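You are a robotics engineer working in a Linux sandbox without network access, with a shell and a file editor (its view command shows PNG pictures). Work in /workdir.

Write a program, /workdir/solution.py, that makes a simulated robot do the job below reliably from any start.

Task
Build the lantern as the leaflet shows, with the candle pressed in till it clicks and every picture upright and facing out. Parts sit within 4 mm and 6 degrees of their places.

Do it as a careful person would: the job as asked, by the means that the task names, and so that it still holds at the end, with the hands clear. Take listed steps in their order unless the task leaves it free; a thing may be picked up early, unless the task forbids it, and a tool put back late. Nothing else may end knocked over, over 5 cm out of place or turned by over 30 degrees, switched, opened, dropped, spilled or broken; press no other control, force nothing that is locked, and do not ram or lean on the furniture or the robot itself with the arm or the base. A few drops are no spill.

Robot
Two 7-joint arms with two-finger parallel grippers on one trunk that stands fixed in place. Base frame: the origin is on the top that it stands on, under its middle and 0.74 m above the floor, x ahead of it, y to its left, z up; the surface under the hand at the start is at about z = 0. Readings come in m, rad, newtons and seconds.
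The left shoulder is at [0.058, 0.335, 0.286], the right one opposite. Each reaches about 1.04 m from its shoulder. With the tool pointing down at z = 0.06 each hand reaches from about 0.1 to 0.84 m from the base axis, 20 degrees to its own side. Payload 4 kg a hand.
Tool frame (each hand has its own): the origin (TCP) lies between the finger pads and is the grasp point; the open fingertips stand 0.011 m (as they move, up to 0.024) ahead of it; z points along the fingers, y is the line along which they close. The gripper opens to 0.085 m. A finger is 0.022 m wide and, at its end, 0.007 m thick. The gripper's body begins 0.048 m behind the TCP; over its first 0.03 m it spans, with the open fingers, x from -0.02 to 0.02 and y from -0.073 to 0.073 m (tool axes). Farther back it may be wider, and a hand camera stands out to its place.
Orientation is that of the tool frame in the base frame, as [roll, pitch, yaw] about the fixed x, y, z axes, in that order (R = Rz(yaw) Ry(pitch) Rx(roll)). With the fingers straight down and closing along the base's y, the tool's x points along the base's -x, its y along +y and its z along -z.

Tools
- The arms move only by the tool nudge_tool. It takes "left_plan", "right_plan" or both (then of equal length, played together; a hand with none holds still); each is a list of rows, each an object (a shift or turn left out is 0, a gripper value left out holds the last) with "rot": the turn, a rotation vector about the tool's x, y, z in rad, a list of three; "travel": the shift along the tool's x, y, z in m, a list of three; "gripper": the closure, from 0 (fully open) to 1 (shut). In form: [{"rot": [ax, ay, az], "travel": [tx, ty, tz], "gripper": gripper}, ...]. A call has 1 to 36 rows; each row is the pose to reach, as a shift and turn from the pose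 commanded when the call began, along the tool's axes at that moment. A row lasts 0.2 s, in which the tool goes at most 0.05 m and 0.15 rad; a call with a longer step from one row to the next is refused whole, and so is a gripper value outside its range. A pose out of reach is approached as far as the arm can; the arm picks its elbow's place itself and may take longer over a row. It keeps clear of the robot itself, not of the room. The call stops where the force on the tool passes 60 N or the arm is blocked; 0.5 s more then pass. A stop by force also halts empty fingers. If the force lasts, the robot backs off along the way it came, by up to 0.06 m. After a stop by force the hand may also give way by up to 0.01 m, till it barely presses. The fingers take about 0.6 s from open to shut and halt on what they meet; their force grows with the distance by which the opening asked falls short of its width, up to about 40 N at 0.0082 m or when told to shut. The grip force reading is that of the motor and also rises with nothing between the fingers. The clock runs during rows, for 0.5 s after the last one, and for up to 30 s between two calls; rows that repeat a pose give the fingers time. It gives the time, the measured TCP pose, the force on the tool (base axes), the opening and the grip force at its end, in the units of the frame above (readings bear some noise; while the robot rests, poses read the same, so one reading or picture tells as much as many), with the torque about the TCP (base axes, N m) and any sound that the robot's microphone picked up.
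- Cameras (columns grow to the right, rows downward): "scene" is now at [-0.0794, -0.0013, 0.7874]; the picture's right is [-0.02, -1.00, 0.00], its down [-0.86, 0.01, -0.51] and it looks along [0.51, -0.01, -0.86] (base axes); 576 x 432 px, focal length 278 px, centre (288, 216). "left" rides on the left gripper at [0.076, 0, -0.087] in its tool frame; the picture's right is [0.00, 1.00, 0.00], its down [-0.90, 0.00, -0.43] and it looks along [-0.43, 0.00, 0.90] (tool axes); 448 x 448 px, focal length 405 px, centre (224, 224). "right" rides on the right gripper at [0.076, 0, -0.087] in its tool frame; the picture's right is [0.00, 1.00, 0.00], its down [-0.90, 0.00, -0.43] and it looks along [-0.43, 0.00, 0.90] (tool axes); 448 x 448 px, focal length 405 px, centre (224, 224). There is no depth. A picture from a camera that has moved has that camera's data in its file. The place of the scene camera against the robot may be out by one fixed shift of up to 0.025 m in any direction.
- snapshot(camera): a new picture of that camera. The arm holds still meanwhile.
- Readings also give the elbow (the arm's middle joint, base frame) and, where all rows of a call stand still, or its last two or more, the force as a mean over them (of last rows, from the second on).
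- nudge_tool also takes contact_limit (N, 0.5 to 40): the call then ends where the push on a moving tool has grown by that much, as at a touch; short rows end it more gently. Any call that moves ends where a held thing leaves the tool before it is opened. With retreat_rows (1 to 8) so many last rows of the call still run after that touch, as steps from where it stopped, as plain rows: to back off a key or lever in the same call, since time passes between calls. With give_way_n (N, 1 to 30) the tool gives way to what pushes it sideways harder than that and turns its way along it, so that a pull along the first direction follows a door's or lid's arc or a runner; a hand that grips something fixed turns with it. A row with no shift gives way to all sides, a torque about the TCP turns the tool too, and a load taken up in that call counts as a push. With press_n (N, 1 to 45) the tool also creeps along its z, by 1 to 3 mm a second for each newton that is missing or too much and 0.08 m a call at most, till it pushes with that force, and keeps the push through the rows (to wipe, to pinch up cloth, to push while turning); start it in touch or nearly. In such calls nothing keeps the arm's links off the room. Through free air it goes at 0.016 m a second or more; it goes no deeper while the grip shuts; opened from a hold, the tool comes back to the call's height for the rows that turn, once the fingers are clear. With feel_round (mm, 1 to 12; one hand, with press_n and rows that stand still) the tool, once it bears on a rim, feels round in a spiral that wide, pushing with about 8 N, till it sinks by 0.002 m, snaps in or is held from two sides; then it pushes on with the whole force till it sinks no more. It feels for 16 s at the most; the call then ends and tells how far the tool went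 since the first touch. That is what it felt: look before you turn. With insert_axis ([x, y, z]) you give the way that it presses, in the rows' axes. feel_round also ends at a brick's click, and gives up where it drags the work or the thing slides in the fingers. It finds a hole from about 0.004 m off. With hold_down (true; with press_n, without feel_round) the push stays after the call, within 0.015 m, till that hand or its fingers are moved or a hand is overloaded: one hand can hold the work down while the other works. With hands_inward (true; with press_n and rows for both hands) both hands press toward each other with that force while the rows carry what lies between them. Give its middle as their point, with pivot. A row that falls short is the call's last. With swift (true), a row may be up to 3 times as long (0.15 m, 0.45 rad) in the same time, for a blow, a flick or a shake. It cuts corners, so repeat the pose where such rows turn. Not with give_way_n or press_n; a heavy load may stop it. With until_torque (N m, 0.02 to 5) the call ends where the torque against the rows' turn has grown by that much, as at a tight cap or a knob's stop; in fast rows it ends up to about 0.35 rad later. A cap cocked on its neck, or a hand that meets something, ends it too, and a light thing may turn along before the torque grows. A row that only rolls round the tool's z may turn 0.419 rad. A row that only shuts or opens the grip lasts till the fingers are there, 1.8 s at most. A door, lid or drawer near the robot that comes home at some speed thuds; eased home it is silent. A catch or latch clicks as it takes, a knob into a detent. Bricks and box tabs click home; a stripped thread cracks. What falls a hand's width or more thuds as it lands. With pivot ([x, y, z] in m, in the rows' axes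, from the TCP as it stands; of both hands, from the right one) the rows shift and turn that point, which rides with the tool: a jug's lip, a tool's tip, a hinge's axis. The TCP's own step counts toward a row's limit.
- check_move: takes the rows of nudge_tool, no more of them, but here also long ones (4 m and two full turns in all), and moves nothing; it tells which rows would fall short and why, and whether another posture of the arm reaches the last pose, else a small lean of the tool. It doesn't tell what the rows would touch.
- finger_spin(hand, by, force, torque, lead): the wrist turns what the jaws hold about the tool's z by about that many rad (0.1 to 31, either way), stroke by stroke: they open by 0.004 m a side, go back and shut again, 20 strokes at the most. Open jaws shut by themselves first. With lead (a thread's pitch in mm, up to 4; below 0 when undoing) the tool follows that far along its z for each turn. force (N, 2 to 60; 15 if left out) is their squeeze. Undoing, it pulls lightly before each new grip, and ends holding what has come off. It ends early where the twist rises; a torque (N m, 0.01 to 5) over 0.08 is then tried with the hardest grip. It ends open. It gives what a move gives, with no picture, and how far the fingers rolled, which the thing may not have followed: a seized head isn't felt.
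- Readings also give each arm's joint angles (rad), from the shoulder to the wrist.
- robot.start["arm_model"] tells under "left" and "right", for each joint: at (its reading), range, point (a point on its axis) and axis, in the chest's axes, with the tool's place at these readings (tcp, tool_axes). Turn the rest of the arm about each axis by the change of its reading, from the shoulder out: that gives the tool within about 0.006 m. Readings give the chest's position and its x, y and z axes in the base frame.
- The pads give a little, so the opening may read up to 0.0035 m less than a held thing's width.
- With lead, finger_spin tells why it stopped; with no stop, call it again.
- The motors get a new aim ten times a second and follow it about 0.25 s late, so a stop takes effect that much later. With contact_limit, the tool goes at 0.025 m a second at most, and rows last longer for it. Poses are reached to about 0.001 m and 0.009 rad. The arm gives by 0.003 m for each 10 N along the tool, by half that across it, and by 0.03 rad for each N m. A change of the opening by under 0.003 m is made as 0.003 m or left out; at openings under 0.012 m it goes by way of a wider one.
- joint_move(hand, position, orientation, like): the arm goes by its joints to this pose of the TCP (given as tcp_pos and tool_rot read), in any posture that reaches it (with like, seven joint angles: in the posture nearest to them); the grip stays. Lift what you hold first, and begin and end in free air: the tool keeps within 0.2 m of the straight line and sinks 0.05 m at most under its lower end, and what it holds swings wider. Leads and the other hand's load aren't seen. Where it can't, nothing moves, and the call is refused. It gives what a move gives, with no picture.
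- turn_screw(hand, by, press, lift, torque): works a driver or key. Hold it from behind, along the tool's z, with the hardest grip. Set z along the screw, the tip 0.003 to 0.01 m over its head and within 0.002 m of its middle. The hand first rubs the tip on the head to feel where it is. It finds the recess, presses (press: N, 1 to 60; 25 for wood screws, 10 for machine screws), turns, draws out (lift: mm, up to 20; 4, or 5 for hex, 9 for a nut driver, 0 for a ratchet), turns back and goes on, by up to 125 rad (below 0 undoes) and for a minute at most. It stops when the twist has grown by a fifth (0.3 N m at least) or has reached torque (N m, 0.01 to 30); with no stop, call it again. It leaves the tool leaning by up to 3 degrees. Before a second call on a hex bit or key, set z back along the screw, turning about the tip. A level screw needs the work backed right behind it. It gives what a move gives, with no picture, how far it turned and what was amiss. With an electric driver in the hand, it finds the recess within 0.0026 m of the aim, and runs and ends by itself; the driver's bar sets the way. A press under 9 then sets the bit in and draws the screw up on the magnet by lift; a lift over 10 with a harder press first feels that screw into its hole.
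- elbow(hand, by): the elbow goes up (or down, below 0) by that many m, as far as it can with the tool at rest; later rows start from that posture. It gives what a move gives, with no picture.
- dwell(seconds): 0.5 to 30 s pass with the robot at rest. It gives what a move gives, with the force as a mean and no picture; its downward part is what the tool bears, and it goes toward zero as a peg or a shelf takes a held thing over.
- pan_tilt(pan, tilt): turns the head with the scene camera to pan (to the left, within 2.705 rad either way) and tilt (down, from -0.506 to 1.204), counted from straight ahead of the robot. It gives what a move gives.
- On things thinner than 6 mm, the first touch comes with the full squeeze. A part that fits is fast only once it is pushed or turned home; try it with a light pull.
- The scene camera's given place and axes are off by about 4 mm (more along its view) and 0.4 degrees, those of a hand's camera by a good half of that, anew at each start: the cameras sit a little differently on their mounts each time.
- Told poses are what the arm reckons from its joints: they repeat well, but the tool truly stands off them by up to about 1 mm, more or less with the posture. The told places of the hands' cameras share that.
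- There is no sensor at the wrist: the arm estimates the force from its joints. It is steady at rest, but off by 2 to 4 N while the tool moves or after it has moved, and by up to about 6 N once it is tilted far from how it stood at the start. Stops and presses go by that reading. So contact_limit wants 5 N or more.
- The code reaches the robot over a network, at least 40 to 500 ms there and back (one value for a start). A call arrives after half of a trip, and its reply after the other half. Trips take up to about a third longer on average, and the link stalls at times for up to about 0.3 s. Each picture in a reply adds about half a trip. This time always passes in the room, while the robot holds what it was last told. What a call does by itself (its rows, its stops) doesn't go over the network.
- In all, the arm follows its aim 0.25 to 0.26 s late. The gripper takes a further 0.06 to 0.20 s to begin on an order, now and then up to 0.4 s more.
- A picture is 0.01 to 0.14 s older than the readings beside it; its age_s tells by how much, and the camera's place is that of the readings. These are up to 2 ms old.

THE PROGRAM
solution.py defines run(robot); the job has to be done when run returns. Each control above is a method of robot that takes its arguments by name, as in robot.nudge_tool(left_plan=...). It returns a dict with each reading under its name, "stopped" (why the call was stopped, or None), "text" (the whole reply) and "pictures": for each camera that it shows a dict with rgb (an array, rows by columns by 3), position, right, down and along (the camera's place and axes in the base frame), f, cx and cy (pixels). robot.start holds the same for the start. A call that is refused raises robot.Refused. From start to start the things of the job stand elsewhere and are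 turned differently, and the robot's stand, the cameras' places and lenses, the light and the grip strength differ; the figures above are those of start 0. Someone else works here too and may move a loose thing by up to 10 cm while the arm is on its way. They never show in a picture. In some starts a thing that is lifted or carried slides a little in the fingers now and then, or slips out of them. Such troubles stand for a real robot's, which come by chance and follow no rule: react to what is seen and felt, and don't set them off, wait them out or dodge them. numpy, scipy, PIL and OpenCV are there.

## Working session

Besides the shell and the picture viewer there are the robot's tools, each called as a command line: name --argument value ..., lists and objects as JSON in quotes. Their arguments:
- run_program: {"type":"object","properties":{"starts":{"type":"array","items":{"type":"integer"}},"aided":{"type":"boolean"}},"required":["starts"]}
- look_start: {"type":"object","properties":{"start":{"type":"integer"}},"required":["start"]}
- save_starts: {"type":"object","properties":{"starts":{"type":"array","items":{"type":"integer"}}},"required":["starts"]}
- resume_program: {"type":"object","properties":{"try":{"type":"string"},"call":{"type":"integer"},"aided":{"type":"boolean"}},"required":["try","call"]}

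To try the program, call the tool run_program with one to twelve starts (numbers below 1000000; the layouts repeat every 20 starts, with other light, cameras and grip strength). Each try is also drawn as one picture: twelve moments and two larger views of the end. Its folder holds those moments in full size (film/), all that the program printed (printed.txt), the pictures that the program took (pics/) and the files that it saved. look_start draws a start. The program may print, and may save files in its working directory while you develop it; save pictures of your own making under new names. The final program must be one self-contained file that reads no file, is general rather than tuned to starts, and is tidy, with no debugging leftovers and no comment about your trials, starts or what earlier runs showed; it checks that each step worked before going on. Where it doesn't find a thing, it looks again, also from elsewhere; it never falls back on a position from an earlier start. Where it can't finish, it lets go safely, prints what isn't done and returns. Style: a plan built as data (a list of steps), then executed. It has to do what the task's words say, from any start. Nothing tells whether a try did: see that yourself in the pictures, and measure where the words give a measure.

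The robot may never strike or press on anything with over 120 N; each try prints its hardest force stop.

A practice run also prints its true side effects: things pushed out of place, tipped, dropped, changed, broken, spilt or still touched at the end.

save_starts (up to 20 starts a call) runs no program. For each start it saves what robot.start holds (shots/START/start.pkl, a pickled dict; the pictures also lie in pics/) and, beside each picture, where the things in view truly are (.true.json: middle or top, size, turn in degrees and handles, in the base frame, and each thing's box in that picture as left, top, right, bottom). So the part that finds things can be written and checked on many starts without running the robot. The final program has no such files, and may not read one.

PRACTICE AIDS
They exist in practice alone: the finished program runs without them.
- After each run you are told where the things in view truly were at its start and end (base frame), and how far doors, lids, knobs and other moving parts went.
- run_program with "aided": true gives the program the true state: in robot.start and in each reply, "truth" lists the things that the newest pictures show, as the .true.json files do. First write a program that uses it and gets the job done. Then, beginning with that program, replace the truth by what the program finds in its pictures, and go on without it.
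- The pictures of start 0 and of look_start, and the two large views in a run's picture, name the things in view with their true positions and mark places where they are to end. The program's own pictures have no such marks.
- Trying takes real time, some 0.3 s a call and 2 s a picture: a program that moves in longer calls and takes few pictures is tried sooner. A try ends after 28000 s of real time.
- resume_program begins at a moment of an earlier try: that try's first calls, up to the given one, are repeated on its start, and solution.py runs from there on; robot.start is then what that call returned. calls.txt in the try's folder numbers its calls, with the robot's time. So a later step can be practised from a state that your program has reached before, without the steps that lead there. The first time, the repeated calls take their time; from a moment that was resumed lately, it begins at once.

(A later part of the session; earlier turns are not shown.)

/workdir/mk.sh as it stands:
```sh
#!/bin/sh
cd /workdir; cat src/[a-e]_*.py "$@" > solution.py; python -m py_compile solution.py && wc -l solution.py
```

```bash
cd /workdir && sed -n 305,522p src/e_job.py
```

```text
            pose = upright if part.oriented else pose
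        if part.kind.name == "candle":
            lying = abs(pose[2, 2]) < 0.95
            pose = pose @ turn(z=np.arctan2(pose[2, 1], pose[2, 0]) if lying else np.arctan2(pose[0, 1], pose[0, 0]))
        part.pose, part.lost = pose, False

    def find_again(self, part):
        """Look for a part round its last known place, then all over the table."""
        sweep = [apply(self.board.pose, np.array([x, y, 0])) for x in (0, -0.15) for y in (0, -0.3, 0.3)]
        for place in [part.middle * [1, 1, 0], *sweep]:
            views = self.look_round(place + [0, 0, 0.02], 0.45)
            self.follow_base(views)
            others = self.things(part)
            for margin in (0.02, 0.3):
                spots = self.spots(place + [0, 0, 0.079], 0.25, 0.075, margin)
                for guess in recognise(part.kind, views, others, spots, False, 2, 0.3):
                    middle = apply(guess, part.shape.middle)
                    close = self.look_round(middle, 0.28)
                    poses = [guess, *recognise(part.kind, close, others, grid(middle, 0.03, 0.03), False, 1, 0.2)]
                    share, pose = max((polish(part.kind, pose, close, others) for pose in poses), key=first)
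                    if share > 0.55 and abs(Thing(part.shape, pose).gap([*others, self.board, GROUND])) < 0.008:
                        return self.note(part, pose, close + views)
        raise Mishap(f"the {part.kind.name} is nowhere in sight")

    def follow_base(self, views, *hiding):
        """Measure the base, with all that is built on it, anew. Tells whether the pictures show it."""
        lantern = [self.base, *self.built]
        others = self.things(*lantern, *hiding) + list(hiding)
        frame = level(self.base.pose, 2 * PI)
        move, share = fit(lantern, views, others, frame, [0.002, 0.002, 0.0003, 0.001, 0.001, 0.015], (8, 5, 3, 2, 2))
        glimpse = len(views) == 1 and any(thing.shape is ROOF for thing in hiding)
        if share > SURE_FIT and norm((move @ frame - frame)[:3, 3]) > (0.003 if glimpse else 0.0):
            self.move_lantern(level(move @ frame, 2 * PI))
        return share > SURE_FIT

    def find_lantern(self, arm):
        """Look for the base with this arm, when it is no longer where it stood."""
        old = self.base.pose
        others = self.things(self.base, *self.built)
        for place in (self.base.middle, *(apply(self.board.pose, np.array([0, y, 0.02])) for y in (-0.2, 0.2))):
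            self.other(arm).park()
            views = self.look_round(place, 0.42, 3, arm)
            for pose in recognise(KINDS["base"], views, others, self.spots(place, 0.2), True, 2, 0.3):
                self.move_lantern(old @ level(inv(old) @ pose, PI / 2) @ shift(z=-BOARD_TOP))
                if self.follow_base(views):
                    return arm.park()
            self.move_lantern(old)
        raise Mishap("the lantern's base is no longer in sight")

    def move_lantern(self, pose):
        move = pose @ inv(self.base.pose)
        for thing in (self.base, *self.built):
            thing.pose = move @ thing.pose

    # ------------------------------------------------------------ choosing how to take a part

    def is_clear(self, arm, part, tool, opening, margin):
        """Whether the hand has room at a pose; its fingertips may just bear on the ground, if both do alike."""
        (tips, palm), ground, obstacles = hand(tool, opening), [self.board, GROUND], self.obstacles(arm, part)
        return (tips.gap(ground) > (-2.2 if abs(tool[2, 1]) < 0.1 else 0.5) * MM
                and tips.gap(obstacles) > margin and palm.gap(obstacles + ground) > margin)

    def can_take(self, arm, part, grip, tight):
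        """Whether an arm can get a grip on a part and lift it, with room to spare unless it may be tight."""
        tool, margin, lift = part.pose @ grip.pose, (0.7 if tight else 4) * MM, 0.22 if tight else 0.28
        way = [tool @ shift(z=-back) for back in (0, 0.015, 0.035, APPROACH, 2 * APPROACH)]
        high = [raised(way[-1], TRAVEL), raised(tool, lift)]
        return (self.is_clear(arm, part, tool, grip.width, 0.0)
                and arm.reaches(tool, way[-1], *high)
                and gap(hand(tool, grip.opening), [part]) > 0.5 * MM
                and all(self.is_clear(arm, part, T, grip.opening, margin) for T in way + high))

    def seating(self, arm, part, step, grip):
        """The step's seat, turned so that an arm can set the part in from a grip, or None."""
        def cost(seat):
            tool = self.base.pose @ seat @ grip.pose
            return 0.2 * abs(arm.swing(tool)[1]) - 10 * tool[:3, 0] @ (self.base.middle - tool[:3, 3])

        for seat in sorted((step.seat @ turn(z=angle) for angle in part.kind.turns), key=cost):
            tool = self.base.pose @ shift(z=max(0.0, -part.kind.depth)) @ seat @ grip.pose
            if self.is_clear(arm, part, tool, grip.opening, 2.5 * MM) and arm.reaches(tool, raised(tool, TRAVEL)):
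                return seat
        return None

    def offers(self, giver, giving, taking):
        """Poses in the air for a part that two tools hold at these poses, so that each leans to its own side."""
        half = np.arccos(np.clip(giving[:3, 2] @ taking[:3, 2], -1, 1)) / 2
        aim = np.array([0, -giver.side * np.sin(half), -np.cos(half)])
        R = Rotation.align_vectors([aim, aim * [1, -1, 1], [0, 0, 1]],
                                   [giving[:3, 2], taking[:3, 2], giving[:3, 0]], [1, 1, 0.01])[0]
        sides = sorted(self.base.middle[1] + np.array([-0.14, 0.14]), key=lambda y: abs(y + 0.07))
        for point in [(0.38, sides[0], 0.22), (0.40, -0.05, 0.28), (0.42, sides[1], 0.22)]:
            for yaw, pitch in itertools.product((0, 0.35, -0.35), repeat=2):
                yield shift(*point) @ turn(z=yaw) @ turn(y=pitch) @ turn(*R.as_rotvec()) @ shift(*-giving[:3, 3])

    def meeting(self, giver, part, step, giving, width):
        """Where an arm with its tool at that pose on a part can offer it, and how the other takes it; or None."""
        taker = self.other(giver)
        tops = sorted((g for g in part.kind.grips if lean(g.pose) < 0.45), key=lambda g: g.cost + 3 * lean(g.pose))
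        free = (grip for grip in tops[:150] if leaves_room(giving, width, grip, 4 * MM))
        for grip in itertools.islice(free, 4):
            seat = self.seating(taker, part, step, grip)
            for pose in self.offers(giver, giving, grip.pose) if seat is not None else ():
                if all(arm.reaches(T, T @ shift(z=-0.16), raised(T, TRAVEL))
                       and self.is_clear(arm, part, T, 0.085, 0.02)
                       for arm, T in ((giver, pose @ giving), (taker, pose @ grip.pose))):
                    return pose, Choice(taker, grip, seat)
        return None

    def choose(self, part, step):
        """The easiest way to take a part, to set it in or to pass it on, else just to lay it elsewhere; or None."""
        options = []
        for arm, grip in itertools.product(self.arms, part.kind.grips):
            tool = part.pose @ grip.pose
            if lean(tool) < 1.1:
                alike = [norm(apply(T, WRIST) - apply(tool, WRIST)) < (0.08 if a is arm else 0.04)
                         and T[:3, 0] @ tool[:3, 0] > 0 for a, T in part.tries]
                cost = (grip.cost + 4 * lean(tool) + 0.1 * abs(arm.swing(tool)[1])
                        - 5 * arm.side * (tool[1, 3] + 0.05) + 3 * sum(alike))
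                for tight in (False, True):
                    options.append((cost + 2 * tight + PASSING_COST, arm, grip, tight, False))
                    if part.oriented and lean(grip.pose) < 1.0:
                        options.append((cost + 2 * tight + 4 * lean(grip.pose), arm, grip, tight, True))
        takes = lru_cache(maxsize=None)(lambda arm, grip, tight: self.can_take(arm, part, grip, tight))
        passes = lru_cache(maxsize=None)(lambda arm, grip: self.meeting(arm, part, step, grip.pose, grip.width))
        fallback = None
        for _, arm, grip, tight, direct in sorted(options, key=first):
            if takes(arm, grip, tight):
                seat = self.seating(arm, part, step, grip) if direct else None
                if seat is not None if direct else passes(arm, grip):
                    return Choice(arm, grip, seat)
                if not (fallback or direct or lean(part.pose @ grip.pose) > 0.5):
                    fallback = Choice(arm, grip, None)
        return fallback

    # ------------------------------------------------------------ handling a part

    def reach_in(self, arm, part, tool, opening):
        """Bring the open fingers round a part, a little aside if there is more room. Tells whether they got there."""
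        obstacles = self.obstacles(arm, part)
        poses = [tool @ shift(y=aside) for aside in (0, 2.5 * MM, -2.5 * MM)]
        for pose in sorted(poses, key=lambda T: -min(fingers(T, opening).gap(obstacles), 2.5 * MM)):
            arm.glide(pose @ shift(z=-0.03))
            arm.feel(0.03 * pose[:3, 2], 10)
            if norm((arm.tool - pose)[:3, 3]) < 0.004:
                return True
        return False

    def take(self, part, arm, grip):
        """Look at a part from close by, and close the fingers on it."""
        giver = self.other(arm)
        self.make_way(arm)
        above = part.pose @ grip.pose @ shift(z=-APPROACH)
        arm.jump(above @ shift(z=-APPROACH))
        arm.set_opening(grip.opening)
        arm.glide(above @ shift(z=-APPROACH))
        arm.glide(above)
        view, spread = arm.look(), [0.0015, 0.0015, 0.0005, 0.005, 0.005, 0.02]
        guesses = [shift(*aside * above[:3, 1]) @ part.pose for aside in (0, 0.003, -0.003)]
        share, pose = max((best_fit(part.shape, guesses, [view], self.scenery(arm, part), spread, reaches)
                           for reaches in ((6, 4, 3, 2), (14, 9, 5, 3, 2))), key=first)
        if share < GOOD_FIT:
            part.lost = not giver.held
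            raise Mishap(f"the {part.kind.name} is not where it was")
        part.pose = pose
        tool = part.pose @ grip.pose
        if self.reach_in(arm, part, tool, grip.opening):
            arm.set_opening(grip.squeeze)
        if not grip.holds(arm.opening):
            arm.set_opening(grip.opening)
            arm.glide(arm.aim @ shift(z=-APPROACH))
            part.lost, part.misses = not giver.held, part.misses + 1
            raise Mishap(f"the fingers missed the {part.kind.name}")
        off = inv(arm.tool) @ tool
        arm.grasp = shift(off[0, 3], 0, off[2, 3]) @ turn(y=rotvec(off)[1]) @ inv(grip.pose)
        arm.held, arm.grip, part.misses = part, grip, 0
        arm.pickup = arm.aim if part.pose[2, 2] > 0.99 and not giver.held else None

    def measure_grasp(self, arm, view):
        """Measure how the held part sits in the fingers, where it may have slid or turned.

        The hand's camera sees a panel only edge-on, so room is left for a panel to have slid instead.
        """
        part, tool = arm.held, arm.tool
        if part.kind.name == "panel":
            return
        others, results = self.scenery(arm, part), []
        for slide in np.array([0, 3, 6, 9, 12, 16, 20, 24, -3, -6, -10]) * MM:
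            guess = Thing(part.shape, shift(z=-slide) @ tool @ arm.grasp)
            move, share = fit([guess], [view], others, tool, [0.0005, 0.0003, 0.002, 0.005, 0.005, 0.01], (5, 3, 2))
            results.append((share - abs(slide), move @ guess.pose))
        if max(results, key=first)[0] < 0.6:
            guesses = [shift(z=-slide) @ tool @ turn(*angles) @ arm.grasp
                       for slide in (0, 0.02) for angles in itertools.product((0, 0.22, -0.22), repeat=3)]
            share, pose = best_fit(part.shape, guesses, [view], others, [0.003] * 3 + [0.1] * 3, (20, 14, 9, 5, 3, 2))
            results += [(share - 0.15, pose)] * (share > 0.6)
        share, pose = max(results, key=first)
        if share > 0.3:
            part.pose, arm.grasp = pose, inv(tool) @ pose

    def low_way(self, arm, pose):
        """The ends of the lowest straight way on which the held part gets safely over a pose, or None."""
        part, goal = arm.held, pose @ inv(arm.grasp)
        obstacles = self.obstacles(arm, part) + [self.board]
        for height in np.arange(goal[2, 3], 0.32, 0.01):
            start, end = raised(arm.aim, height), raised(goal, height)
            way = [start, *arm.route(start, end, 0.02)]
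            if all(gap([Thing(part.shape, T @ arm.grasp), *hand(T, arm.opening)], obstacles) > HOVER - 0.002
                   for T in way) and arm.can_follow(arm.route(arm.aim, start, 0.02) + way):
                return start, end
        return None

    def carry(self, arm, pose):
        """Lift the held part, see how it sits in the fingers, and bring it over a pose."""
        way = self.low_way(arm, pose)
        if way:
            arm.glide(way[0])
        self.measure_grasp(arm, arm.look())
```

```bash
cd /workdir && cat src/d_arm.py
```

```text
# ---------------------------------------------------------------- moving

TRAVEL = 0.26
PARKS = {"left": (0.38, 0.26, 0.30), "right": (0.30, -0.58, 0.30)}
ELBOW_ROOM = {"left": 0.415, "right": 0.70}
LINK_RADIUS = 0.085
EYE, GAZE = np.array([0.076, 0.0, -0.087]), np.array([-0.43, 0.0, 0.903])


def viewpoints(point, distance, like):
    """Poses of a tool that points like that, with its camera looking at a point from a distance."""
    return [placed(like, point) @ turn(z=angle) @ shift(*-EYE - distance * GAZE) for angle in TWELFTHS]


class Link:
    """The line to the robot; it keeps the last readings and what has been heard."""

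    def __init__(self, robot):
        self.robot, self.readings, self.clicked = robot, robot.start, False

    def call(self, control, tries=1, **arguments):
        try:
            reply = getattr(self.robot, control)(**arguments)
        except self.robot.Refused as refusal:
            if tries > 1:
                return self.call(control, tries - 1, **arguments)
            raise Mishap(f"{control} was refused: {refusal}") from refusal
        if "left_tcp_pos" in reply:
            self.readings = reply
        heard = [line for line in reply["text"].splitlines() if line.startswith("heard")]
        self.clicked |= any("snap" in line or "click" in line for line in heard)
        return reply


class Arm:
    """One arm with its gripper and camera."""

    def __init__(self, link, name):
        self.link, self.name, self.side = link, name, 1 if name == "left" else -1
        start = link.robot.start
        model = {key: np.array(start["arm_model"][name][key], float)
                 for key in ("at", "range", "point", "axis", "tcp", "tool_axes")}
        chest = shift(*start["chest position"]) @ turn(*rotvec(np.array(start["chest axes"]).T))
        self.rest, self.limits = model["at"], model["range"]
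        self.points = apply(chest, model["point"])
        self.axes = model["axis"] @ chest[:3, :3].T / norm(model["axis"])[:, None]
        self.rest_tool = chest @ shift(*model["tcp"]) @ turn(*rotvec(model["tool_axes"].T))
        self.home = shift(*PARKS[name]) @ turn(z=self.side * PI / 2) @ DOWN
        self.aim = self.tool            # the pose last commanded
        self.walls = []                 # what the forearm and the wrist keep away from
        self.mount = np.eye(4)          # the camera's true pose against its told one
        self.held = self.grip = None    # the part in the hand, and how it was taken
        self.grasp = None               # its pose in the tool frame
        self.pickup = None              # where the tool took it, if it stood upright there
        self.stops = 0                  # how many moves by the joints have been stopped in a row

    @property
    def tool(self):
        readings = self.link.readings
        angles = Rotation.from_euler("xyz", readings[self.name + "_tool_rot"])
        return shift(*readings[self.name + "_tcp_pos"]) @ turn(*angles.as_rotvec())

    @property
    def opening(self):
        return float(np.clip(self.link.readings[self.name + "_grip_width"], 0, 0.085))

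    @property
    def angles(self):
        return np.array(self.link.readings[self.name + "_joint angles"])

    @property
    def hand(self):
        return hand(self.tool, self.opening)

    def forward(self, angles):
        """The tool's pose and the joints' points and axes at these joint angles."""
        T, points, axes = np.eye(4), [], []
        for point, axis, angle in zip(self.points, self.axes, angles - self.rest):
            points.append(apply(T, point))
            axes.append(T[:3, :3] @ axis)
            T = T @ shift(*point) @ turn(*axis * angle) @ shift(*-point)
        return T @ self.rest_tool, np.array(points), np.array(axes)

    def swing(self, T):
        """The first and last joint's angles for a tool pose, with the elbow up."""
        x, y, _ = T[:3, 3] - 0.31 * T[:3, 2] - self.points[0]
        shoulder = np.arctan2(-self.side * y, x)
        return shoulder, wrap(PI - self.side * heading(T) - shoulder)

    def has_room(self, points):
        """Whether the arm, with its joints at these points, is not far out to the side and clear of the walls."""
        links = np.vstack([points[3:]] + [along(a, b, 0.04) for a, b in zip(points[3:], points[4:])])
        return ((self.side * points[:, 1]).max() < ELBOW_ROOM[self.name]
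                and all(wall.distance(links) > LINK_RADIUS for wall in self.walls))

    def posture(self, T, angles=None):
        """Joint angles that reach a pose with room for the arm, next to the given ones or with the elbow up."""
        pull = 0.05 * np.eye(7)[2] * (angles is None)
        if angles is None:
            shoulder, wrist = self.swing(T)
            angles = np.array([shoulder, 0.5, 0.0, 1.7, 0.0, 0.9, wrist])
        for _ in range(40):
            tool, points, axes = self.forward(angles)
            error = np.r_[T[:3, 3] - tool[:3, 3], 0.3 * rotvec(T @ inv(tool)), -pull @ angles]
            if norm(error) < 2e-4:
                inside = (angles > self.limits[:, 0] + 0.04) & (angles < self.limits[:, 1] - 0.04)
                return angles if inside.all() and abs(angles[6]) < 2.8 and self.has_room(points) else None
            slopes = np.vstack([np.cross(axes, tool[:3, 3] - points).T, 0.3 * axes.T, pull])
            step = np.linalg.solve(slopes.T @ slopes + 1e-5 * np.eye(7), slopes.T @ error)
            angles = angles + step * min(1.0, 0.4 / np.abs(step).max())
        return None

    def reaches(self, *poses):
        return all(self.posture(T) is not None for T in poses)

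    def can_follow(self, poses):
        """Whether the joints, from where they are, get through the poses smoothly and with the wrist bent."""
        angles = self.angles
        for T in poses:
            last, angles = angles, self.posture(T, angles)
            if angles is None or np.abs(angles - last).max() > 0.4 or abs(angles[5]) < 0.15:
                return False
        return True

    def route(self, start, goal, step):
        """Poses on the straight way to a goal, turning the way round that the wrist allows."""
        spin = self.side * (sum(self.swing(start)) - sum(self.swing(goal)))
        tip = Rotation.align_vectors([goal[:3, 2]], [start[:3, 2]])[0].as_rotvec()
        roll = wrap(rotvec(inv(turn(*tip) @ start) @ goal)[2] + spin) - spin
        way = goal[:3, 3] - start[:3, 3]
        count = int(max(norm(way) / step, (abs(roll) + norm(tip)) / 0.13)) + 1
        return [placed(turn(*s * tip) @ start @ turn(z=s * roll), start[:3, 3] + s * way)
                for s in np.arange(1, count + 1) / count]

    def send(self, poses, **options):
        """Play poses as rows. Tells why the tool did not get to the last one, if it did not."""
        moves = [inv(self.aim) @ T for T in poses]
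        rows = [{"travel": move[:3, 3].tolist(), "rot": rotvec(move).tolist()} for move in moves]
        stopped = self.link.call("nudge_tool", **{self.name + "_plan": rows}, **options)["stopped"]
        miss = inv(self.tool) @ poses[-1]
        if not stopped and (norm(miss[:3, 3]) > 0.02 or norm(rotvec(miss)) > 0.08):
            stopped = "out of reach"
        self.aim = self.tool if stopped else poses[-1]
        self.check_hold()
        return stopped

    def glide(self, goal, step=0.03):
        """Go to a pose in a straight line."""
        poses = self.route(self.aim, goal, step)
        for i in range(0, len(poses), 18):
            stopped = self.send(poses[i:i + 18])
            if stopped:
                raise Mishap(f"the {self.name} arm fell short: {stopped}")

    def slide(self, way, step=0.03):
        """Shift the tool along the base's axes."""
        self.glide(shift(*way) @ self.aim, step)

    def feel(self, way, force):
        """Shift the tool slowly till it pushes with that force. Tells whether it came to that."""
        start, way = self.aim, np.array(way, float)
        count = min(36, int(norm(way) / 0.004) + 1)
        stopped = self.send([shift(*way * i / count) @ start for i in range(1, count + 1)], contact_limit=force)
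        if stopped:
            self.aim = shift(*way * (way @ (self.tool - start)[:3, 3]) / (way @ way)) @ start
        return bool(stopped)

    @property
    def safe_height(self):
        return TRAVEL + 0.06 * bool(self.held)

    def rise(self):
        """Lift the hand to the height of travel, or as near it as the arm gets."""
        if self.aim[2, 3] < self.safe_height - 0.02:
            stopped = self.send(self.route(self.aim, raised(self.aim, self.safe_height), 0.03))
            if stopped and self.aim[2, 3] < 0.2:
                raise Mishap(f"the {self.name} arm could not rise: {stopped}")

    def jump(self, T):
        """Go to above a pose, high over everything: by the joints, or else in a straight line."""
        T = next((raised(T, z) for z in (self.safe_height, TRAVEL) if self.reaches(raised(T, z))), None)
        if T is None or self.stops > 2:
            raise Mishap(f"the {self.name} arm cannot get there")
        self.rise()
        try:
            stopped = self.link.call("joint_move", tries=2, hand=self.name, position=T[:3, 3].tolist(),
                                     orientation=Rotation.from_matrix(T[:3, :3]).as_euler("xyz").tolist(),
                                     like=self.posture(T).tolist())["stopped"]
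        except Mishap:
            return self.glide(T)
        self.aim, self.stops = (self.tool, self.stops + 1) if stopped else (T, 0)
        self.check_hold()
        if stopped:
            raise Mishap(f"the {self.name} arm was stopped: {stopped}")

    def park(self):
        if norm((self.tool - self.home)[:3, 3]) > 0.03:
            self.jump(self.home)

    def push(self, tool, way):
        """Lower the shut fingertips to a pose, and shift them bit by bit till they are held up."""
        self.jump(tool)
        self.set_opening(0.0)
        self.glide(shift(z=0.04) @ tool)
        self.feel([0, 0, -0.04], 6)
        if self.tool[2, 3] < tool[2, 3] + 0.002:
            count = round(norm(way) / 0.005)
            for _ in range(count):
                if self.feel(way / count, 9):
                    break
            self.slide(-0.003 * way / norm(way))
        self.rise()

    def set_opening(self, opening):
        self.link.call("nudge_tool", **{self.name + "_plan": [{"gripper": float(1 - min(opening / 0.085, 1))}]})

    def draw_out(self):
        """Lift the part just taken out of whatever it stands in."""
        axis = self.held.pose[:3, 2]
        self.slide(0.028 * (axis if axis[2] > 0.98 else np.array([0, 0, 1])), step=0.01)

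    def let_go(self):
        """Open the fingers and lift them clear."""
        self.held = None
        self.set_opening(self.opening + 0.014)
        self.slide([0, 0, 0.03], step=0.01)
        self.slide([0, 0, 0.07])

    def check_hold(self):
        """Keep the held part's pose up to date, and notice when it has gone."""
        part = self.held
        if part:
            part.pose = self.tool @ self.grasp
            if not self.grip.holds(min(self.opening, self.grip.width)):
                self.held, part.lost = None, True
                raise Mishap(f"the {part.kind.name} slipped out of the {self.name} hand")

    def look(self):
        return View(self.link.call("snapshot", camera=self.name)["pictures"][self.name], self)

    def can_look(self, T, obstacles):
        poses = T, raised(T, TRAVEL)
        return self.reaches(*poses) and all(gap(hand(pose, 0.085), obstacles) > 0.015 for pose in poses)

    def vantages(self, point, distance, count, obstacles, like=DOWN):
        """Up to count poses within reach, spread round a point, from which the camera looks at it."""
        poses = [T for T in viewpoints(point, distance, like) if self.can_look(T, obstacles)]
        poses.sort(key=lambda T: -sum(self.swing(T)))
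        return [poses[i] for i in sorted({int((k + 0.5) * len(poses) / count) for k in range(count)}) if poses]

    def look_from(self, poses):
        """Pictures, with the fingers wide open, from those of the poses that the arm gets to."""
        views, near = [], False
        for T in poses:
            try:
                if not (near and self.can_follow(self.route(self.aim, T, 0.04))):
                    self.jump(T)
                if self.opening < 0.08:
                    self.set_opening(0.085)
                self.glide(T, step=0.04)
                views.append(self.look())
                near = True
            except Mishap:
                near = False
        return views
```

```bash
cd /workdir && cat dev/tail.py dev/resume.py; cat dev/state.py | head -c 1500; ./mk.sh dev/tail.py dev/state.py dev/resume.py
```

```text
# ======== dev only ========
import builtins, pickle, time, traceback, sys
from PIL import Image
np.set_printoptions(precision=4, suppress=True, linewidth=200)
_S = dict(n=0, t0=time.time(), truth=[], link=None)
def log(*a):
    with open('log.txt', 'a') as f: builtins.print(f"{_S['link'].readings['time_s'] if _S['link'] else 0:6.1f}", *a, file=f)
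def print(*a):
    log('PRINT', *a); builtins.print(*a)
def mm(v): return np.round(np.array(v) * 1000, 1)
def desc(T): return f"{mm(T[:3, 3])} r{np.round(rotvec(T), 3)}"
_call = Link.call
def call(self, control, *a, **k):
    _S['link'] = self
    try: r = _call(self, control, *a, **k)
    except Mishap as m:
        log('    REFUSED', str(m)[:250], k.get('position', '')); raise
    _S['reply'] = r
    short = [l for l in r['text'].splitlines() if 'short' in l or 'reach' in l]
    if short: log('    SHORT', short[0][:250])
    for l in r['text'].splitlines():
        if 'leant' in l or ('hardest press' in l and l != _S.get('hard')):
            log('    LEANT', control, l, r.get('left_joint angles'), r.get('left_tcp_pos'), r.get('right_tcp_pos'))
            if 'hardest' in l: _S['hard'] = l; builtins.print('LEANT', l)
    for s in ('left', 'right'):
        q = r.get(s + '_joint angles')
        if q is not None:
            if abs(q[2]) > 0.35 and abs(q[2] - _S.get(s + 'q3', 0)) > 0.15: log('    DRIFT', s, control, sys._getframe(3).f_code.co_name, np.round(q, 2), r[s + '_tcp_pos']); _S[s + 'q3'] = q[2]
            elif abs(q[2]) <= 0.35: _S[s + 'q3'] = 0
    heard = [l for l in r['text'].splitlines() if l.startswith('heard')]
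    if r['stopped'] or heard: log('   ', control, str(r['stopped'])[:110], heard)
    return r
Link.call = call
_cf = Arm.can_follow
def can_follow(self, poses):
    r = _cf(self, poses)
    if not r: log('    NOFOLLOW', self.name, sys._getframe(1).f_code.co_name, np.round(self.angles, 2), 'to', self.posture(poses[-1]), self.reaches(*poses))
    return r
Arm.can_follow = can_follow
_look = Arm.look
def look(self):
    v = _look(self); _S['n'] += 1; r = dict(_S['reply'])
    v.name = f"{_S['n']:03d}"; v.truth = r.get('truth', [])
    r.update(tool=self.tool, opening=self.opening, mount=self.mount, why=sys._getframe(1).f_code.co_name)
    b = _S.get('b')
    if b: r['things'] = [(next((k for k, x in KINDS.items() if x.shape is t.shape), 'fix'), t.pose) for t in b.things()]
    pickle.dump(r, open(f'v_{v.name}.pkl', 'wb')); _S['view'] = v
    return v
Arm.look = look
def tr(name, near):
    c = [o for o in getattr(_S.get('view'), 'truth', []) if name in o['name']]
    if not c: return ''
    o = min(c, key=lambda o: norm(np.array(o['centre']) - near))
    return f"| true-est {mm(np.array(o['centre']) - near)} tilt {o['tilt']} yaw {o['yaw']}"
_fit = fit
def fit(things, views, others, frame, spread, reaches=(5, 3, 2, 2)):
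    move, share = _fit(things, views, others, frame, spread, reaches)
    _S.setdefault('shares', []).append(round(share, 2)); _S.setdefault('tilts', []).append(round(float(norm(rotvec(move)[:2])), 3))
    return move, share
def wrapm(name, after):
    f = getattr(Builder, name)
    def g(self, *a, **k):
        _S['b'] = self; _S['shares'] = _S['shares'] if name == 'reach_in' else []
        pre = dict(base=self.base.pose.copy() if self.base else None, grasp=a[0].grasp if a and isinstance(a[0], Arm) else None, t=time.time())
        r = f(self, *a, **k)
        after(self, r, pre, *a)
        return r
    setattr(Builder, name, g)
vn = lambda: getattr(_S.get('view'), 'name', '')
wrapm('calibrate', lambda b, r, p, arm: log('calib', arm.name, desc(arm.mount), 'base', desc(b.base.pose), tr('base', b.base.middle)))
wrapm('survey', lambda b, r, p: [log('board', desc(b.board.pose))] + [log('part', x.kind.name, desc(x.pose), 'lost' * x.lost, 'unread' * (not x.oriented)) for x in b.loose])
wrapm('follow_base', lambda b, r, p, *a: log('   base', vn(), _S['shares'], mm(b.base.pose[:2, 3] - p['base'][:2, 3]), round(rotvec(b.base.pose)[2], 4), tr('base', b.base.middle)))
wrapm('measure_grasp', lambda b, r, p, arm, v: log('   grasp', vn(), max(_S['shares'], default=0), 'foot', mm(arm.grasp[:3, 3]), 'd', mm((arm.grasp - p['grasp'])[:3, 3]), mm(rotvec(arm.grasp @ inv(p['grasp']))), tr(arm.held.kind.name, arm.held.middle)))
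wrapm('take', lambda b, r, p, part, arm, grip: log('take', part.kind.name, arm.name, vn(), max(_S['shares']), 'head', round(heading(arm.tool), 2), 'lean', round(lean(arm.tool), 2), 'glean', round(lean(grip.pose), 2), 'w', arm.opening, b.link.readings[arm.name + '_grasp_force'], desc(part.pose), tr(part.kind.name, part.middle)))
wrapm('set_in', lambda b, r, p, part, arm, seat: log('set', part.kind.name, 'head', round(heading(arm.tool), 2), 'off', mm((part.pose - b.base.pose @ seat)[:3, 3]), 'F', b.link.readings[arm.name + '_wrist_force']))
wrapm('height_over_seat', lambda b, r, p, part, *a: log('seat', part.kind.name, vn(), _S['shares'][1:4], None if r is None else mm(r), tr(part.kind.name, part.middle)))
wrapm('find_again', lambda b, r, p, part: log('found', part.kind.name, vn(), max(_S['shares']), desc(part.pose), 'mid', mm(part.middle), 'up', np.round(part.pose[:3, 2], 2), 'x', np.round(part.pose[:3, 0], 2), part.oriented, tr(part.kind.name, part.middle), round(time.time() - p['t'])))
_ltm = motif_score
def motif_score(*a):
    r = _ltm(*a); _S.setdefault('motif', []).append(round(float(r), 2)); return r
_rp = read_picture
def read_picture(*a):
    _S['motif'] = []; r = _rp(*a)
    log('   motif', np.array(_S['motif']).reshape(4, -1).max(1, initial=0)); return r
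wrapm('is_framed', lambda b, r, p, *a: log('   framed', r, _S['shares'], _S['tilts'][-2:]))
wrapm('press', lambda b, r, p, part, *a: log('PRESSED', part.kind.name))
wrapm('put_down', lambda b, r, p, *a: log('PUT DOWN'))
wrapm('dislodge', lambda b, r, p, part: log('DISLODGED', [(mm(a), mm(w)) for a, w in part.pushes[-1:]], [(mm(x.tool[:3, 3]), round(lean(x.tool), 2), round(heading(x.tool), 2)) for x in b.arms if norm((x.tool - x.home)[:3, 3]) > 0.03], round(time.time() - p['t'])))
wrapm('reach_in', lambda b, r, p, arm, part, tool, o: (not r or abs((inv(tool) @ arm.aim)[1, 3]) > 0.001) and log('REACH', r, mm((inv(tool) @ arm.tool)[:3, 3])))
wrapm('choose', lambda b, r, p, part, step: r and (r.grip.cost or r.seat is None) and log('choose', r.arm.name, 'pass' * (r.seat is None), 'cost', round(r.grip.cost, 2), desc(r.grip.pose), 'w', r.grip.width, round(time.time() - p['t'])))
_polish = polish
def polish(kind, pose, views, others):
    s, P = _polish(kind, pose, views, others); log('   polish', vn(), len(views), round(s, 2), desc(inv(pose) @ P)); return s, P
wrapm('find_lantern', lambda b, r, p, *a: log('LANTERN FOUND', desc(b.base.pose)))
_run = run
def run(robot):
    try: _run(robot)
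    except Exception:
        log(traceback.format_exc()[-(60 if 'TimeoutError' in traceback.format_exc() else 1500):]); builtins.print(traceback.format_exc()[-90:])
    log('real', round(time.time() - _S['t0']))

def restore(robot):
    robot.start.update(STATE['start']); A = np.array
    b = Builder(robot); _S['b'] = b; _S['link'] = b.link
    for arm in b.arms: arm.mount = A(STATE['mounts'][arm.name])
    b.note_board(A(STATE['board'])); b.base = Thing(BASE, A(STATE['base']), 'brown')
    b.fixtures = [Thing(KINDS[k].holder, A(T)) for k, T in STATE['fix']]
    b.built = [Thing(KINDS[k].shape, A(T), KINDS[k].colour) for k, T in STATE['built']]
    b.loose = [Part(KINDS[k].shape, A(T), KINDS[k].colour, KINDS[k]) for k, T in STATE['loose']]
    k, T = STATE['lost']; part = Part(KINDS[k].shape, A(T), KINDS[k].colour, KINDS[k], lost=True); b.loose.append(part)
    step = next(s for s in PLAN if s.kind == k and not any(norm((t.pose - b.base.pose @ s.seat)[:3, 3]) < 0.005 for t in b.built))
    b.clear_hands()
    return b, part, step
def _run(robot):
    b, part, step = restore(robot)
    try: b.persist(step.name, lambda: b.place(part, step)); print('DONE', step.name)
    except Stuck as e: print(e)
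ATTEMPTS = 8

STATE = {'start': {'arm_model': {'left': {'at': [-0.05742, 0.33667, -0.66462, 1.60151, 0.21433, 1.27636, 2.49722], 'range': [[-3.05433, 3.05433], [-2.19911, 2.19911], [-3.05433, 3.05433], [0.03491, 2.53073], [-3.05433, 3.05433], [-2.04204, 2.04204], [-3.05433, 3.05433]], 'point': [[0.06, 0.33, -0.1283], [0.0597, 0.3354, 0.0], [0.1287, 0.3457, 0.1986], [0.1947, 0.3445, 0.3985], [0.351, 0.2197, 0.3396], [0.4321, 0.1588, 0.309], [0.4322, 0.1586, 0.1415]], 'axis': [[0.0, 0.0, -1.0], [-0.0573, 0.9984, 0.0], [0.3297, 0.0189, 0.9439], [0.5361, 0.8192, -0.2037], [0.7666, -0.5735, -0.2889], [0.599, 0.8008, 0.0], [0.0011, -0.0009, -1.0]], 'slides': [False, False, False, False, False, False, False], 'tcp': [0.4323, 0.1584, -0.0005], 'tool_axes': [[-1.0, -0.0021, -0.0011], [-0.0021, 1.0, -0.0009], [0.0011, -0.0009, -1.0]]}, 'right': {'at': [-0.63513, 0.56723, -1.33832, 1.45456, 0.54926, 1.54479, 2.46336], 'range': [[-3.05433, 3.05433], [-2.19911, 2.19911], [-3.05433, 3.05433], [0.03491, 2.53073], [-3.05433, 3.05433], [-2.04204, 2.04204], [-3.05433, 3.05433]], 'point': [[0.06, -0.33, -0.1283], [0.0568, -0.3343, 0.0], [0.144, -0.4065, 0.1775], [0.2317, -0.4693, 0.3582], [0.3907, -0.3344, 0.3564], [0.4731, -0.2679, 0.3537], [0.473, -0.2675, 0.1862]], 'axis': [[0.0, 0.0, 1.0], [0.5932, 0.805, 0.0], [-0.4325, 0.3187, -0.8434], [-0.5241, 0.6723, 0.5228], [-0.7789, -0.6266, 0.0251], [-0.6268, 0.7792, 0.001], [-0.0001, -0.0014, 1.0]], 'slides': [False, False, False, False, False, False, False],1808 solution.py
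```

resume_program --try "043_start166" --call 100 --aided true

```text
start 166: the program ran to its end; ended at 751 s after 125 calls; force stops 0; side effects: none; picture: runs/046_start166/film.png
truly, at the start (base frame, m): grooved post middle [0.275, 0.175, 0.062], turned -90.0 degrees; grooved post middle [0.275, 0.25, 0.062], turned -90.0 degrees; grooved post middle [0.395, 0.175, 0.062], turned -90.0 degrees; grooved post middle [0.395, 0.25, 0.062], turned -90.0 degrees; picture panel middle [0.267, -0.25, 0.052], turned -90.0 degrees; picture panel middle [0.267, -0.375, 0.052], turned -90.0 degrees; picture panel middle [0.397, -0.25, 0.052], turned -90.0 degrees; picture panel middle [0.397, -0.375, 0.052], turned -90.0 degrees; lantern roof middle [0.415, 0.07, 0.042], turned -90.0 degrees; electric candle middle [0.26, 0.05, 0.035], turned -90.0 degrees; lantern leaflet middle [0.627, -0.153, 0.133], turned -93.0 degrees; lantern base middle [0.335, -0.09, 0.025], turned -90.0 degrees; lantern kit board middle [0.345, -0.09, 0.013], turned -90.0 degrees
truly, at the end (base frame, m): grooved post middle [0.275, 0.175, 0.062], turned -90.0 degrees; grooved post middle [0.275, 0.25, 0.062], turned -90.0 degrees; grooved post middle [0.293, -0.132, 0.07], turned 180.0 degrees; grooved post middle [0.395, 0.25, 0.062], turned -90.0 degrees; picture panel middle [0.265, -0.25, 0.052], turned -90.0 degrees; picture panel middle [0.265, -0.375, 0.052], turned -90.0 degrees; picture panel middle [0.395, -0.25, 0.052], turned -90.0 degrees; picture panel middle [0.395, -0.375, 0.052], turned -90.0 degrees; lantern roof middle [0.415, 0.07, 0.042], turned -90.0 degrees; electric candle middle [0.335, -0.09, 0.061], turned -45.0 degrees;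 lantern base middle [0.335, -0.09, 0.025], turned -90.0 degrees; lantern kit board middle [0.345, -0.09, 0.013], turned -90.0 degrees; lantern leaflet middle [0.627, -0.153, 0.133], turned -93.0 degrees
front right post: no hand could get at the post.
front right post: no hand could get at the post.
DONE front right post
```

```bash
cd /workdir; cut -c1-260 runs/046_start166/log.txt
```

```text
 330.3     DRIFT left nudge_tool look_from [ 0.99  0.71  0.36  0.75 -0.23  1.72  0.3 ] [0.4405, -0.1108, 0.3392]
 334.9     DRIFT left nudge_tool look_from [ 1.14  0.4   0.9   1.38 -0.31  1.51 -1.31] [0.4404, 0.0916, 0.3391]
 334.9    base 003 [0.82] [-0.  -0.1] 0.0035 | true-est [-0.4  0.3  0. ] tilt 0 yaw -90.0
 369.6     DRIFT left nudge_tool look_from [ 1.1   0.62  0.52  1.48 -0.33  1.13  0.01] [0.4199, -0.0324, 0.1811]
 373.4     DRIFT left nudge_tool look_from [ 1.33  0.61  0.97  1.69 -0.55  1.13 -1.25] [0.4037, 0.0285, 0.1813]
 373.4    polish 006 3 0.71 [0.3 0.4 0.4] r[ 0.001 -0.004  0.011]
 373.4    polish 006 3 0.66 [0.1 0.  0. ] r[ 0.    -0.001 -0.001]
 373.4 found post 006 0.82 [328.5 -16.2  15.1] r[-0.091  1.567  0.102] mid [381.8  -9.6  15.2] up [0.99 0.12 0.  ] x [ 0.    0.01 -1.  ] True | true-est [-0.8 -0.4  0.8] tilt 90 yaw -176.0 84
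 437.0 DISLODGED [(array([381.8,  -9.6,  15.2]), array([-79.4,  -9.8,   0. ]))] [(array([375.4, -17.5, 260.6]), np.float64(0.0), np.float64(-1.45))] 54
 437.0 PRINT front right post: no hand could get at the post.
 459.0     DRIFT left nudge_tool look_from [ 0.99  0.71  0.37  0.74 -0.24  1.72  0.31] [0.4409, -0.1108, 0.3393]
 463.6     DRIFT left nudge_tool look_from [ 1.14  0.4   0.91  1.38 -0.32  1.5  -1.3 ] [0.4406, 0.0926, 0.3398]
 463.6    base 009 [0.8] [0.1 0.1] 0.0035 | true-est [-0.6  0.2  0. ] tilt 0 yaw -90.0
 500.4     DRIFT left nudge_tool look_from [ 1.31  0.53  0.53  1.64 -0.3   1.06  0.35] [0.3268, -0.0548, 0.1815]
 504.9     DRIFT left nudge_tool look_from [ 1.62  0.56  1.13  1.86 -0.58  1.09 -1.31] [0.327, 0.0231, 0.1818]
 504.9    polish 012 3 0.8 [0.3 0.1 0.2] r[-0.001  0.001 -0.003]
 504.9    polish 012 3 0.8 [-0. -0.  0.] r[-0.     0.    -0.001]
 504.9 found post 012 0.8 [251.3 -19.6  15.4] r[1.174 1.261 1.262] mid [304.9 -15.8  15.4] up [1.   0.07 0.  ] x [-0.07  1.   -0.  ] True | true-est [-0.9 -0.2  0.6] tilt 90 yaw -179.0 86
 555.3 DISLODGED [(array([304.9, -15.8,  15.4]), array([-19.9,  -1.4,   0. ]))] [(array([357.5, -11.7, 260.4]), np.float64(0.01), np.float64(-1.5))] 45
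 555.3 PRINT front right post: no hand could get at the post.
 581.5     DRIFT left nudge_tool look_from [ 1.35  0.23  0.87  1.57 -0.18  1.43 -1.52] [0.363, 0.086, 0.3391]
 581.5    base 015 [0.8] [ 0.  -0.1] 0.0033 | true-est [-0.6  0.3  0. ] tilt 0 yaw -90.0
 617.6     DRIFT left nudge_tool look_from [ 1.33  0.51  0.51  1.67 -0.28  1.04  0.31] [0.3102, -0.0551, 0.1805]
 622.2     DRIFT left nudge_tool look_from [ 1.66  0.54  1.12  1.89 -0.55  1.06 -1.36] [0.3106, 0.0217, 0.1812]
 622.2    polish 018 3 0.82 [ 0.2 -0.1  0.3] r[ 0. -0. -0.]
 622.2    polish 018 3 0.82 [ 0. -0. -0.] r[ 0. -0. -0.]
 622.2 found post 018 0.82 [234.6 -19.1  15.2] r[-2.193 -0.053 -2.196] mid [288.2 -16.4  15.3] up [1.   0.05 0.  ] x [-0. -0.  1.] True | true-est [-0.2  0.4  0.7] tilt 90 yaw -180.0 82
 622.2 choose left pass cost 0.88 [16.  0. 28.] r[-0.    -1.571 -0.   ] w 0.016 4
 667.2 take post left 019 0.89 head -3.09 lean 0.0 glean 1.57 w 0.0158 42.0 [234.6 -18.6  16.2] r[-2.194 -0.054 -2.195] | true-est [-0.2 -0.1 -0.2] tilt 90 yaw -180.0
 696.8    polish 023 4 0.71 [-0.8  0.   0.6] r[ 0.002 -0.004  0.014]
 716.7 take post right 024 0.77 head 1.09 lean 0.84 glean 0.0 w 0.0158 42.0 [372.5  60.6 190. ] r[ 0.75  -0.469  1.018] | true-est [-0.9  0.5  0.3] tilt 49 yaw 51.0
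 727.3    grasp 025 0.63 foot [-0.2 -1.3 93.9] d [ 0.2 -1.3 -0.2] [ 1.2  1.  -4.6] | true-est [-0.5  0.   0.5] tilt 49 yaw 51.0
 737.7    grasp 026 0.7 foot [ 0.5  0.1 94.7] d [0.8 1.4 0.8] [-3.   3.   6.8] | true-est [-0.5 -0.5 -0.1] tilt 0 yaw 179.0
 737.7    base 026 [0.8] [0.2 0.9] 0.0019 | true-est [-0.8 -0.6  0. ] tilt 0 yaw -90.0
 739.9    grasp 027 0.72 foot [ 0.9  0.2 94.3] d [ 0.4  0.1 -0.4] [1.7 2.8 2.8] | true-est [-0.2 -0.4  0.1] tilt 0 yaw 180.0
 739.9    base 027 [0.84] [ 0.1 -0.3] 0.0036 | true-est [-0.9 -0.3  0. ] tilt 0 yaw -90.0
 745.2     nudge_tool stopped in row 13 (right hand): the force on the tool changed by as much as was asked; the commanded pose now  []
 745.2 set post head -3.13 off [-0.2  0.5  0.3] F [-3.1, -3.6, 1.3]
 750.3    base 028 [0.77] [0.2 0.2] 0.0021 | true-est [-1.1 -0.5  0. ] tilt 0 yaw -90.0
 750.3 seat post 028 [0.83, 0.83, 0.82] 0.5 | true-est [-0.8 -0.5  0. ] tilt 0 yaw 180.0
 750.3 PRINT DONE front right post
 750.3 real 467
```

View /workdir/runs/046_start166/film.png

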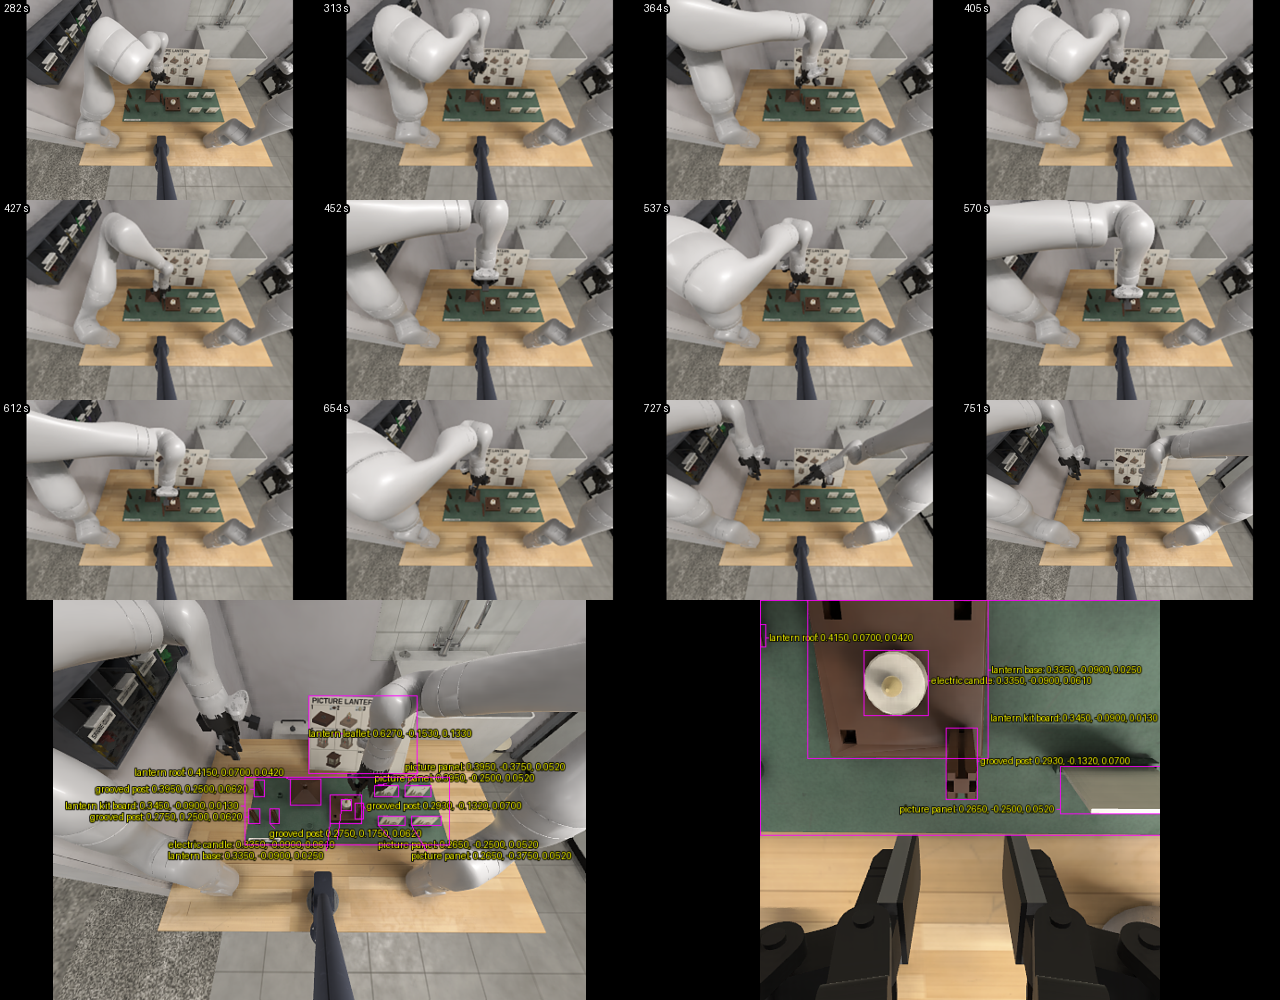

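```bash
cd /workdir && cp -r src tmp/src_046 && ./mk.sh dev/tail.py
```

```text
1788 solution.py
```

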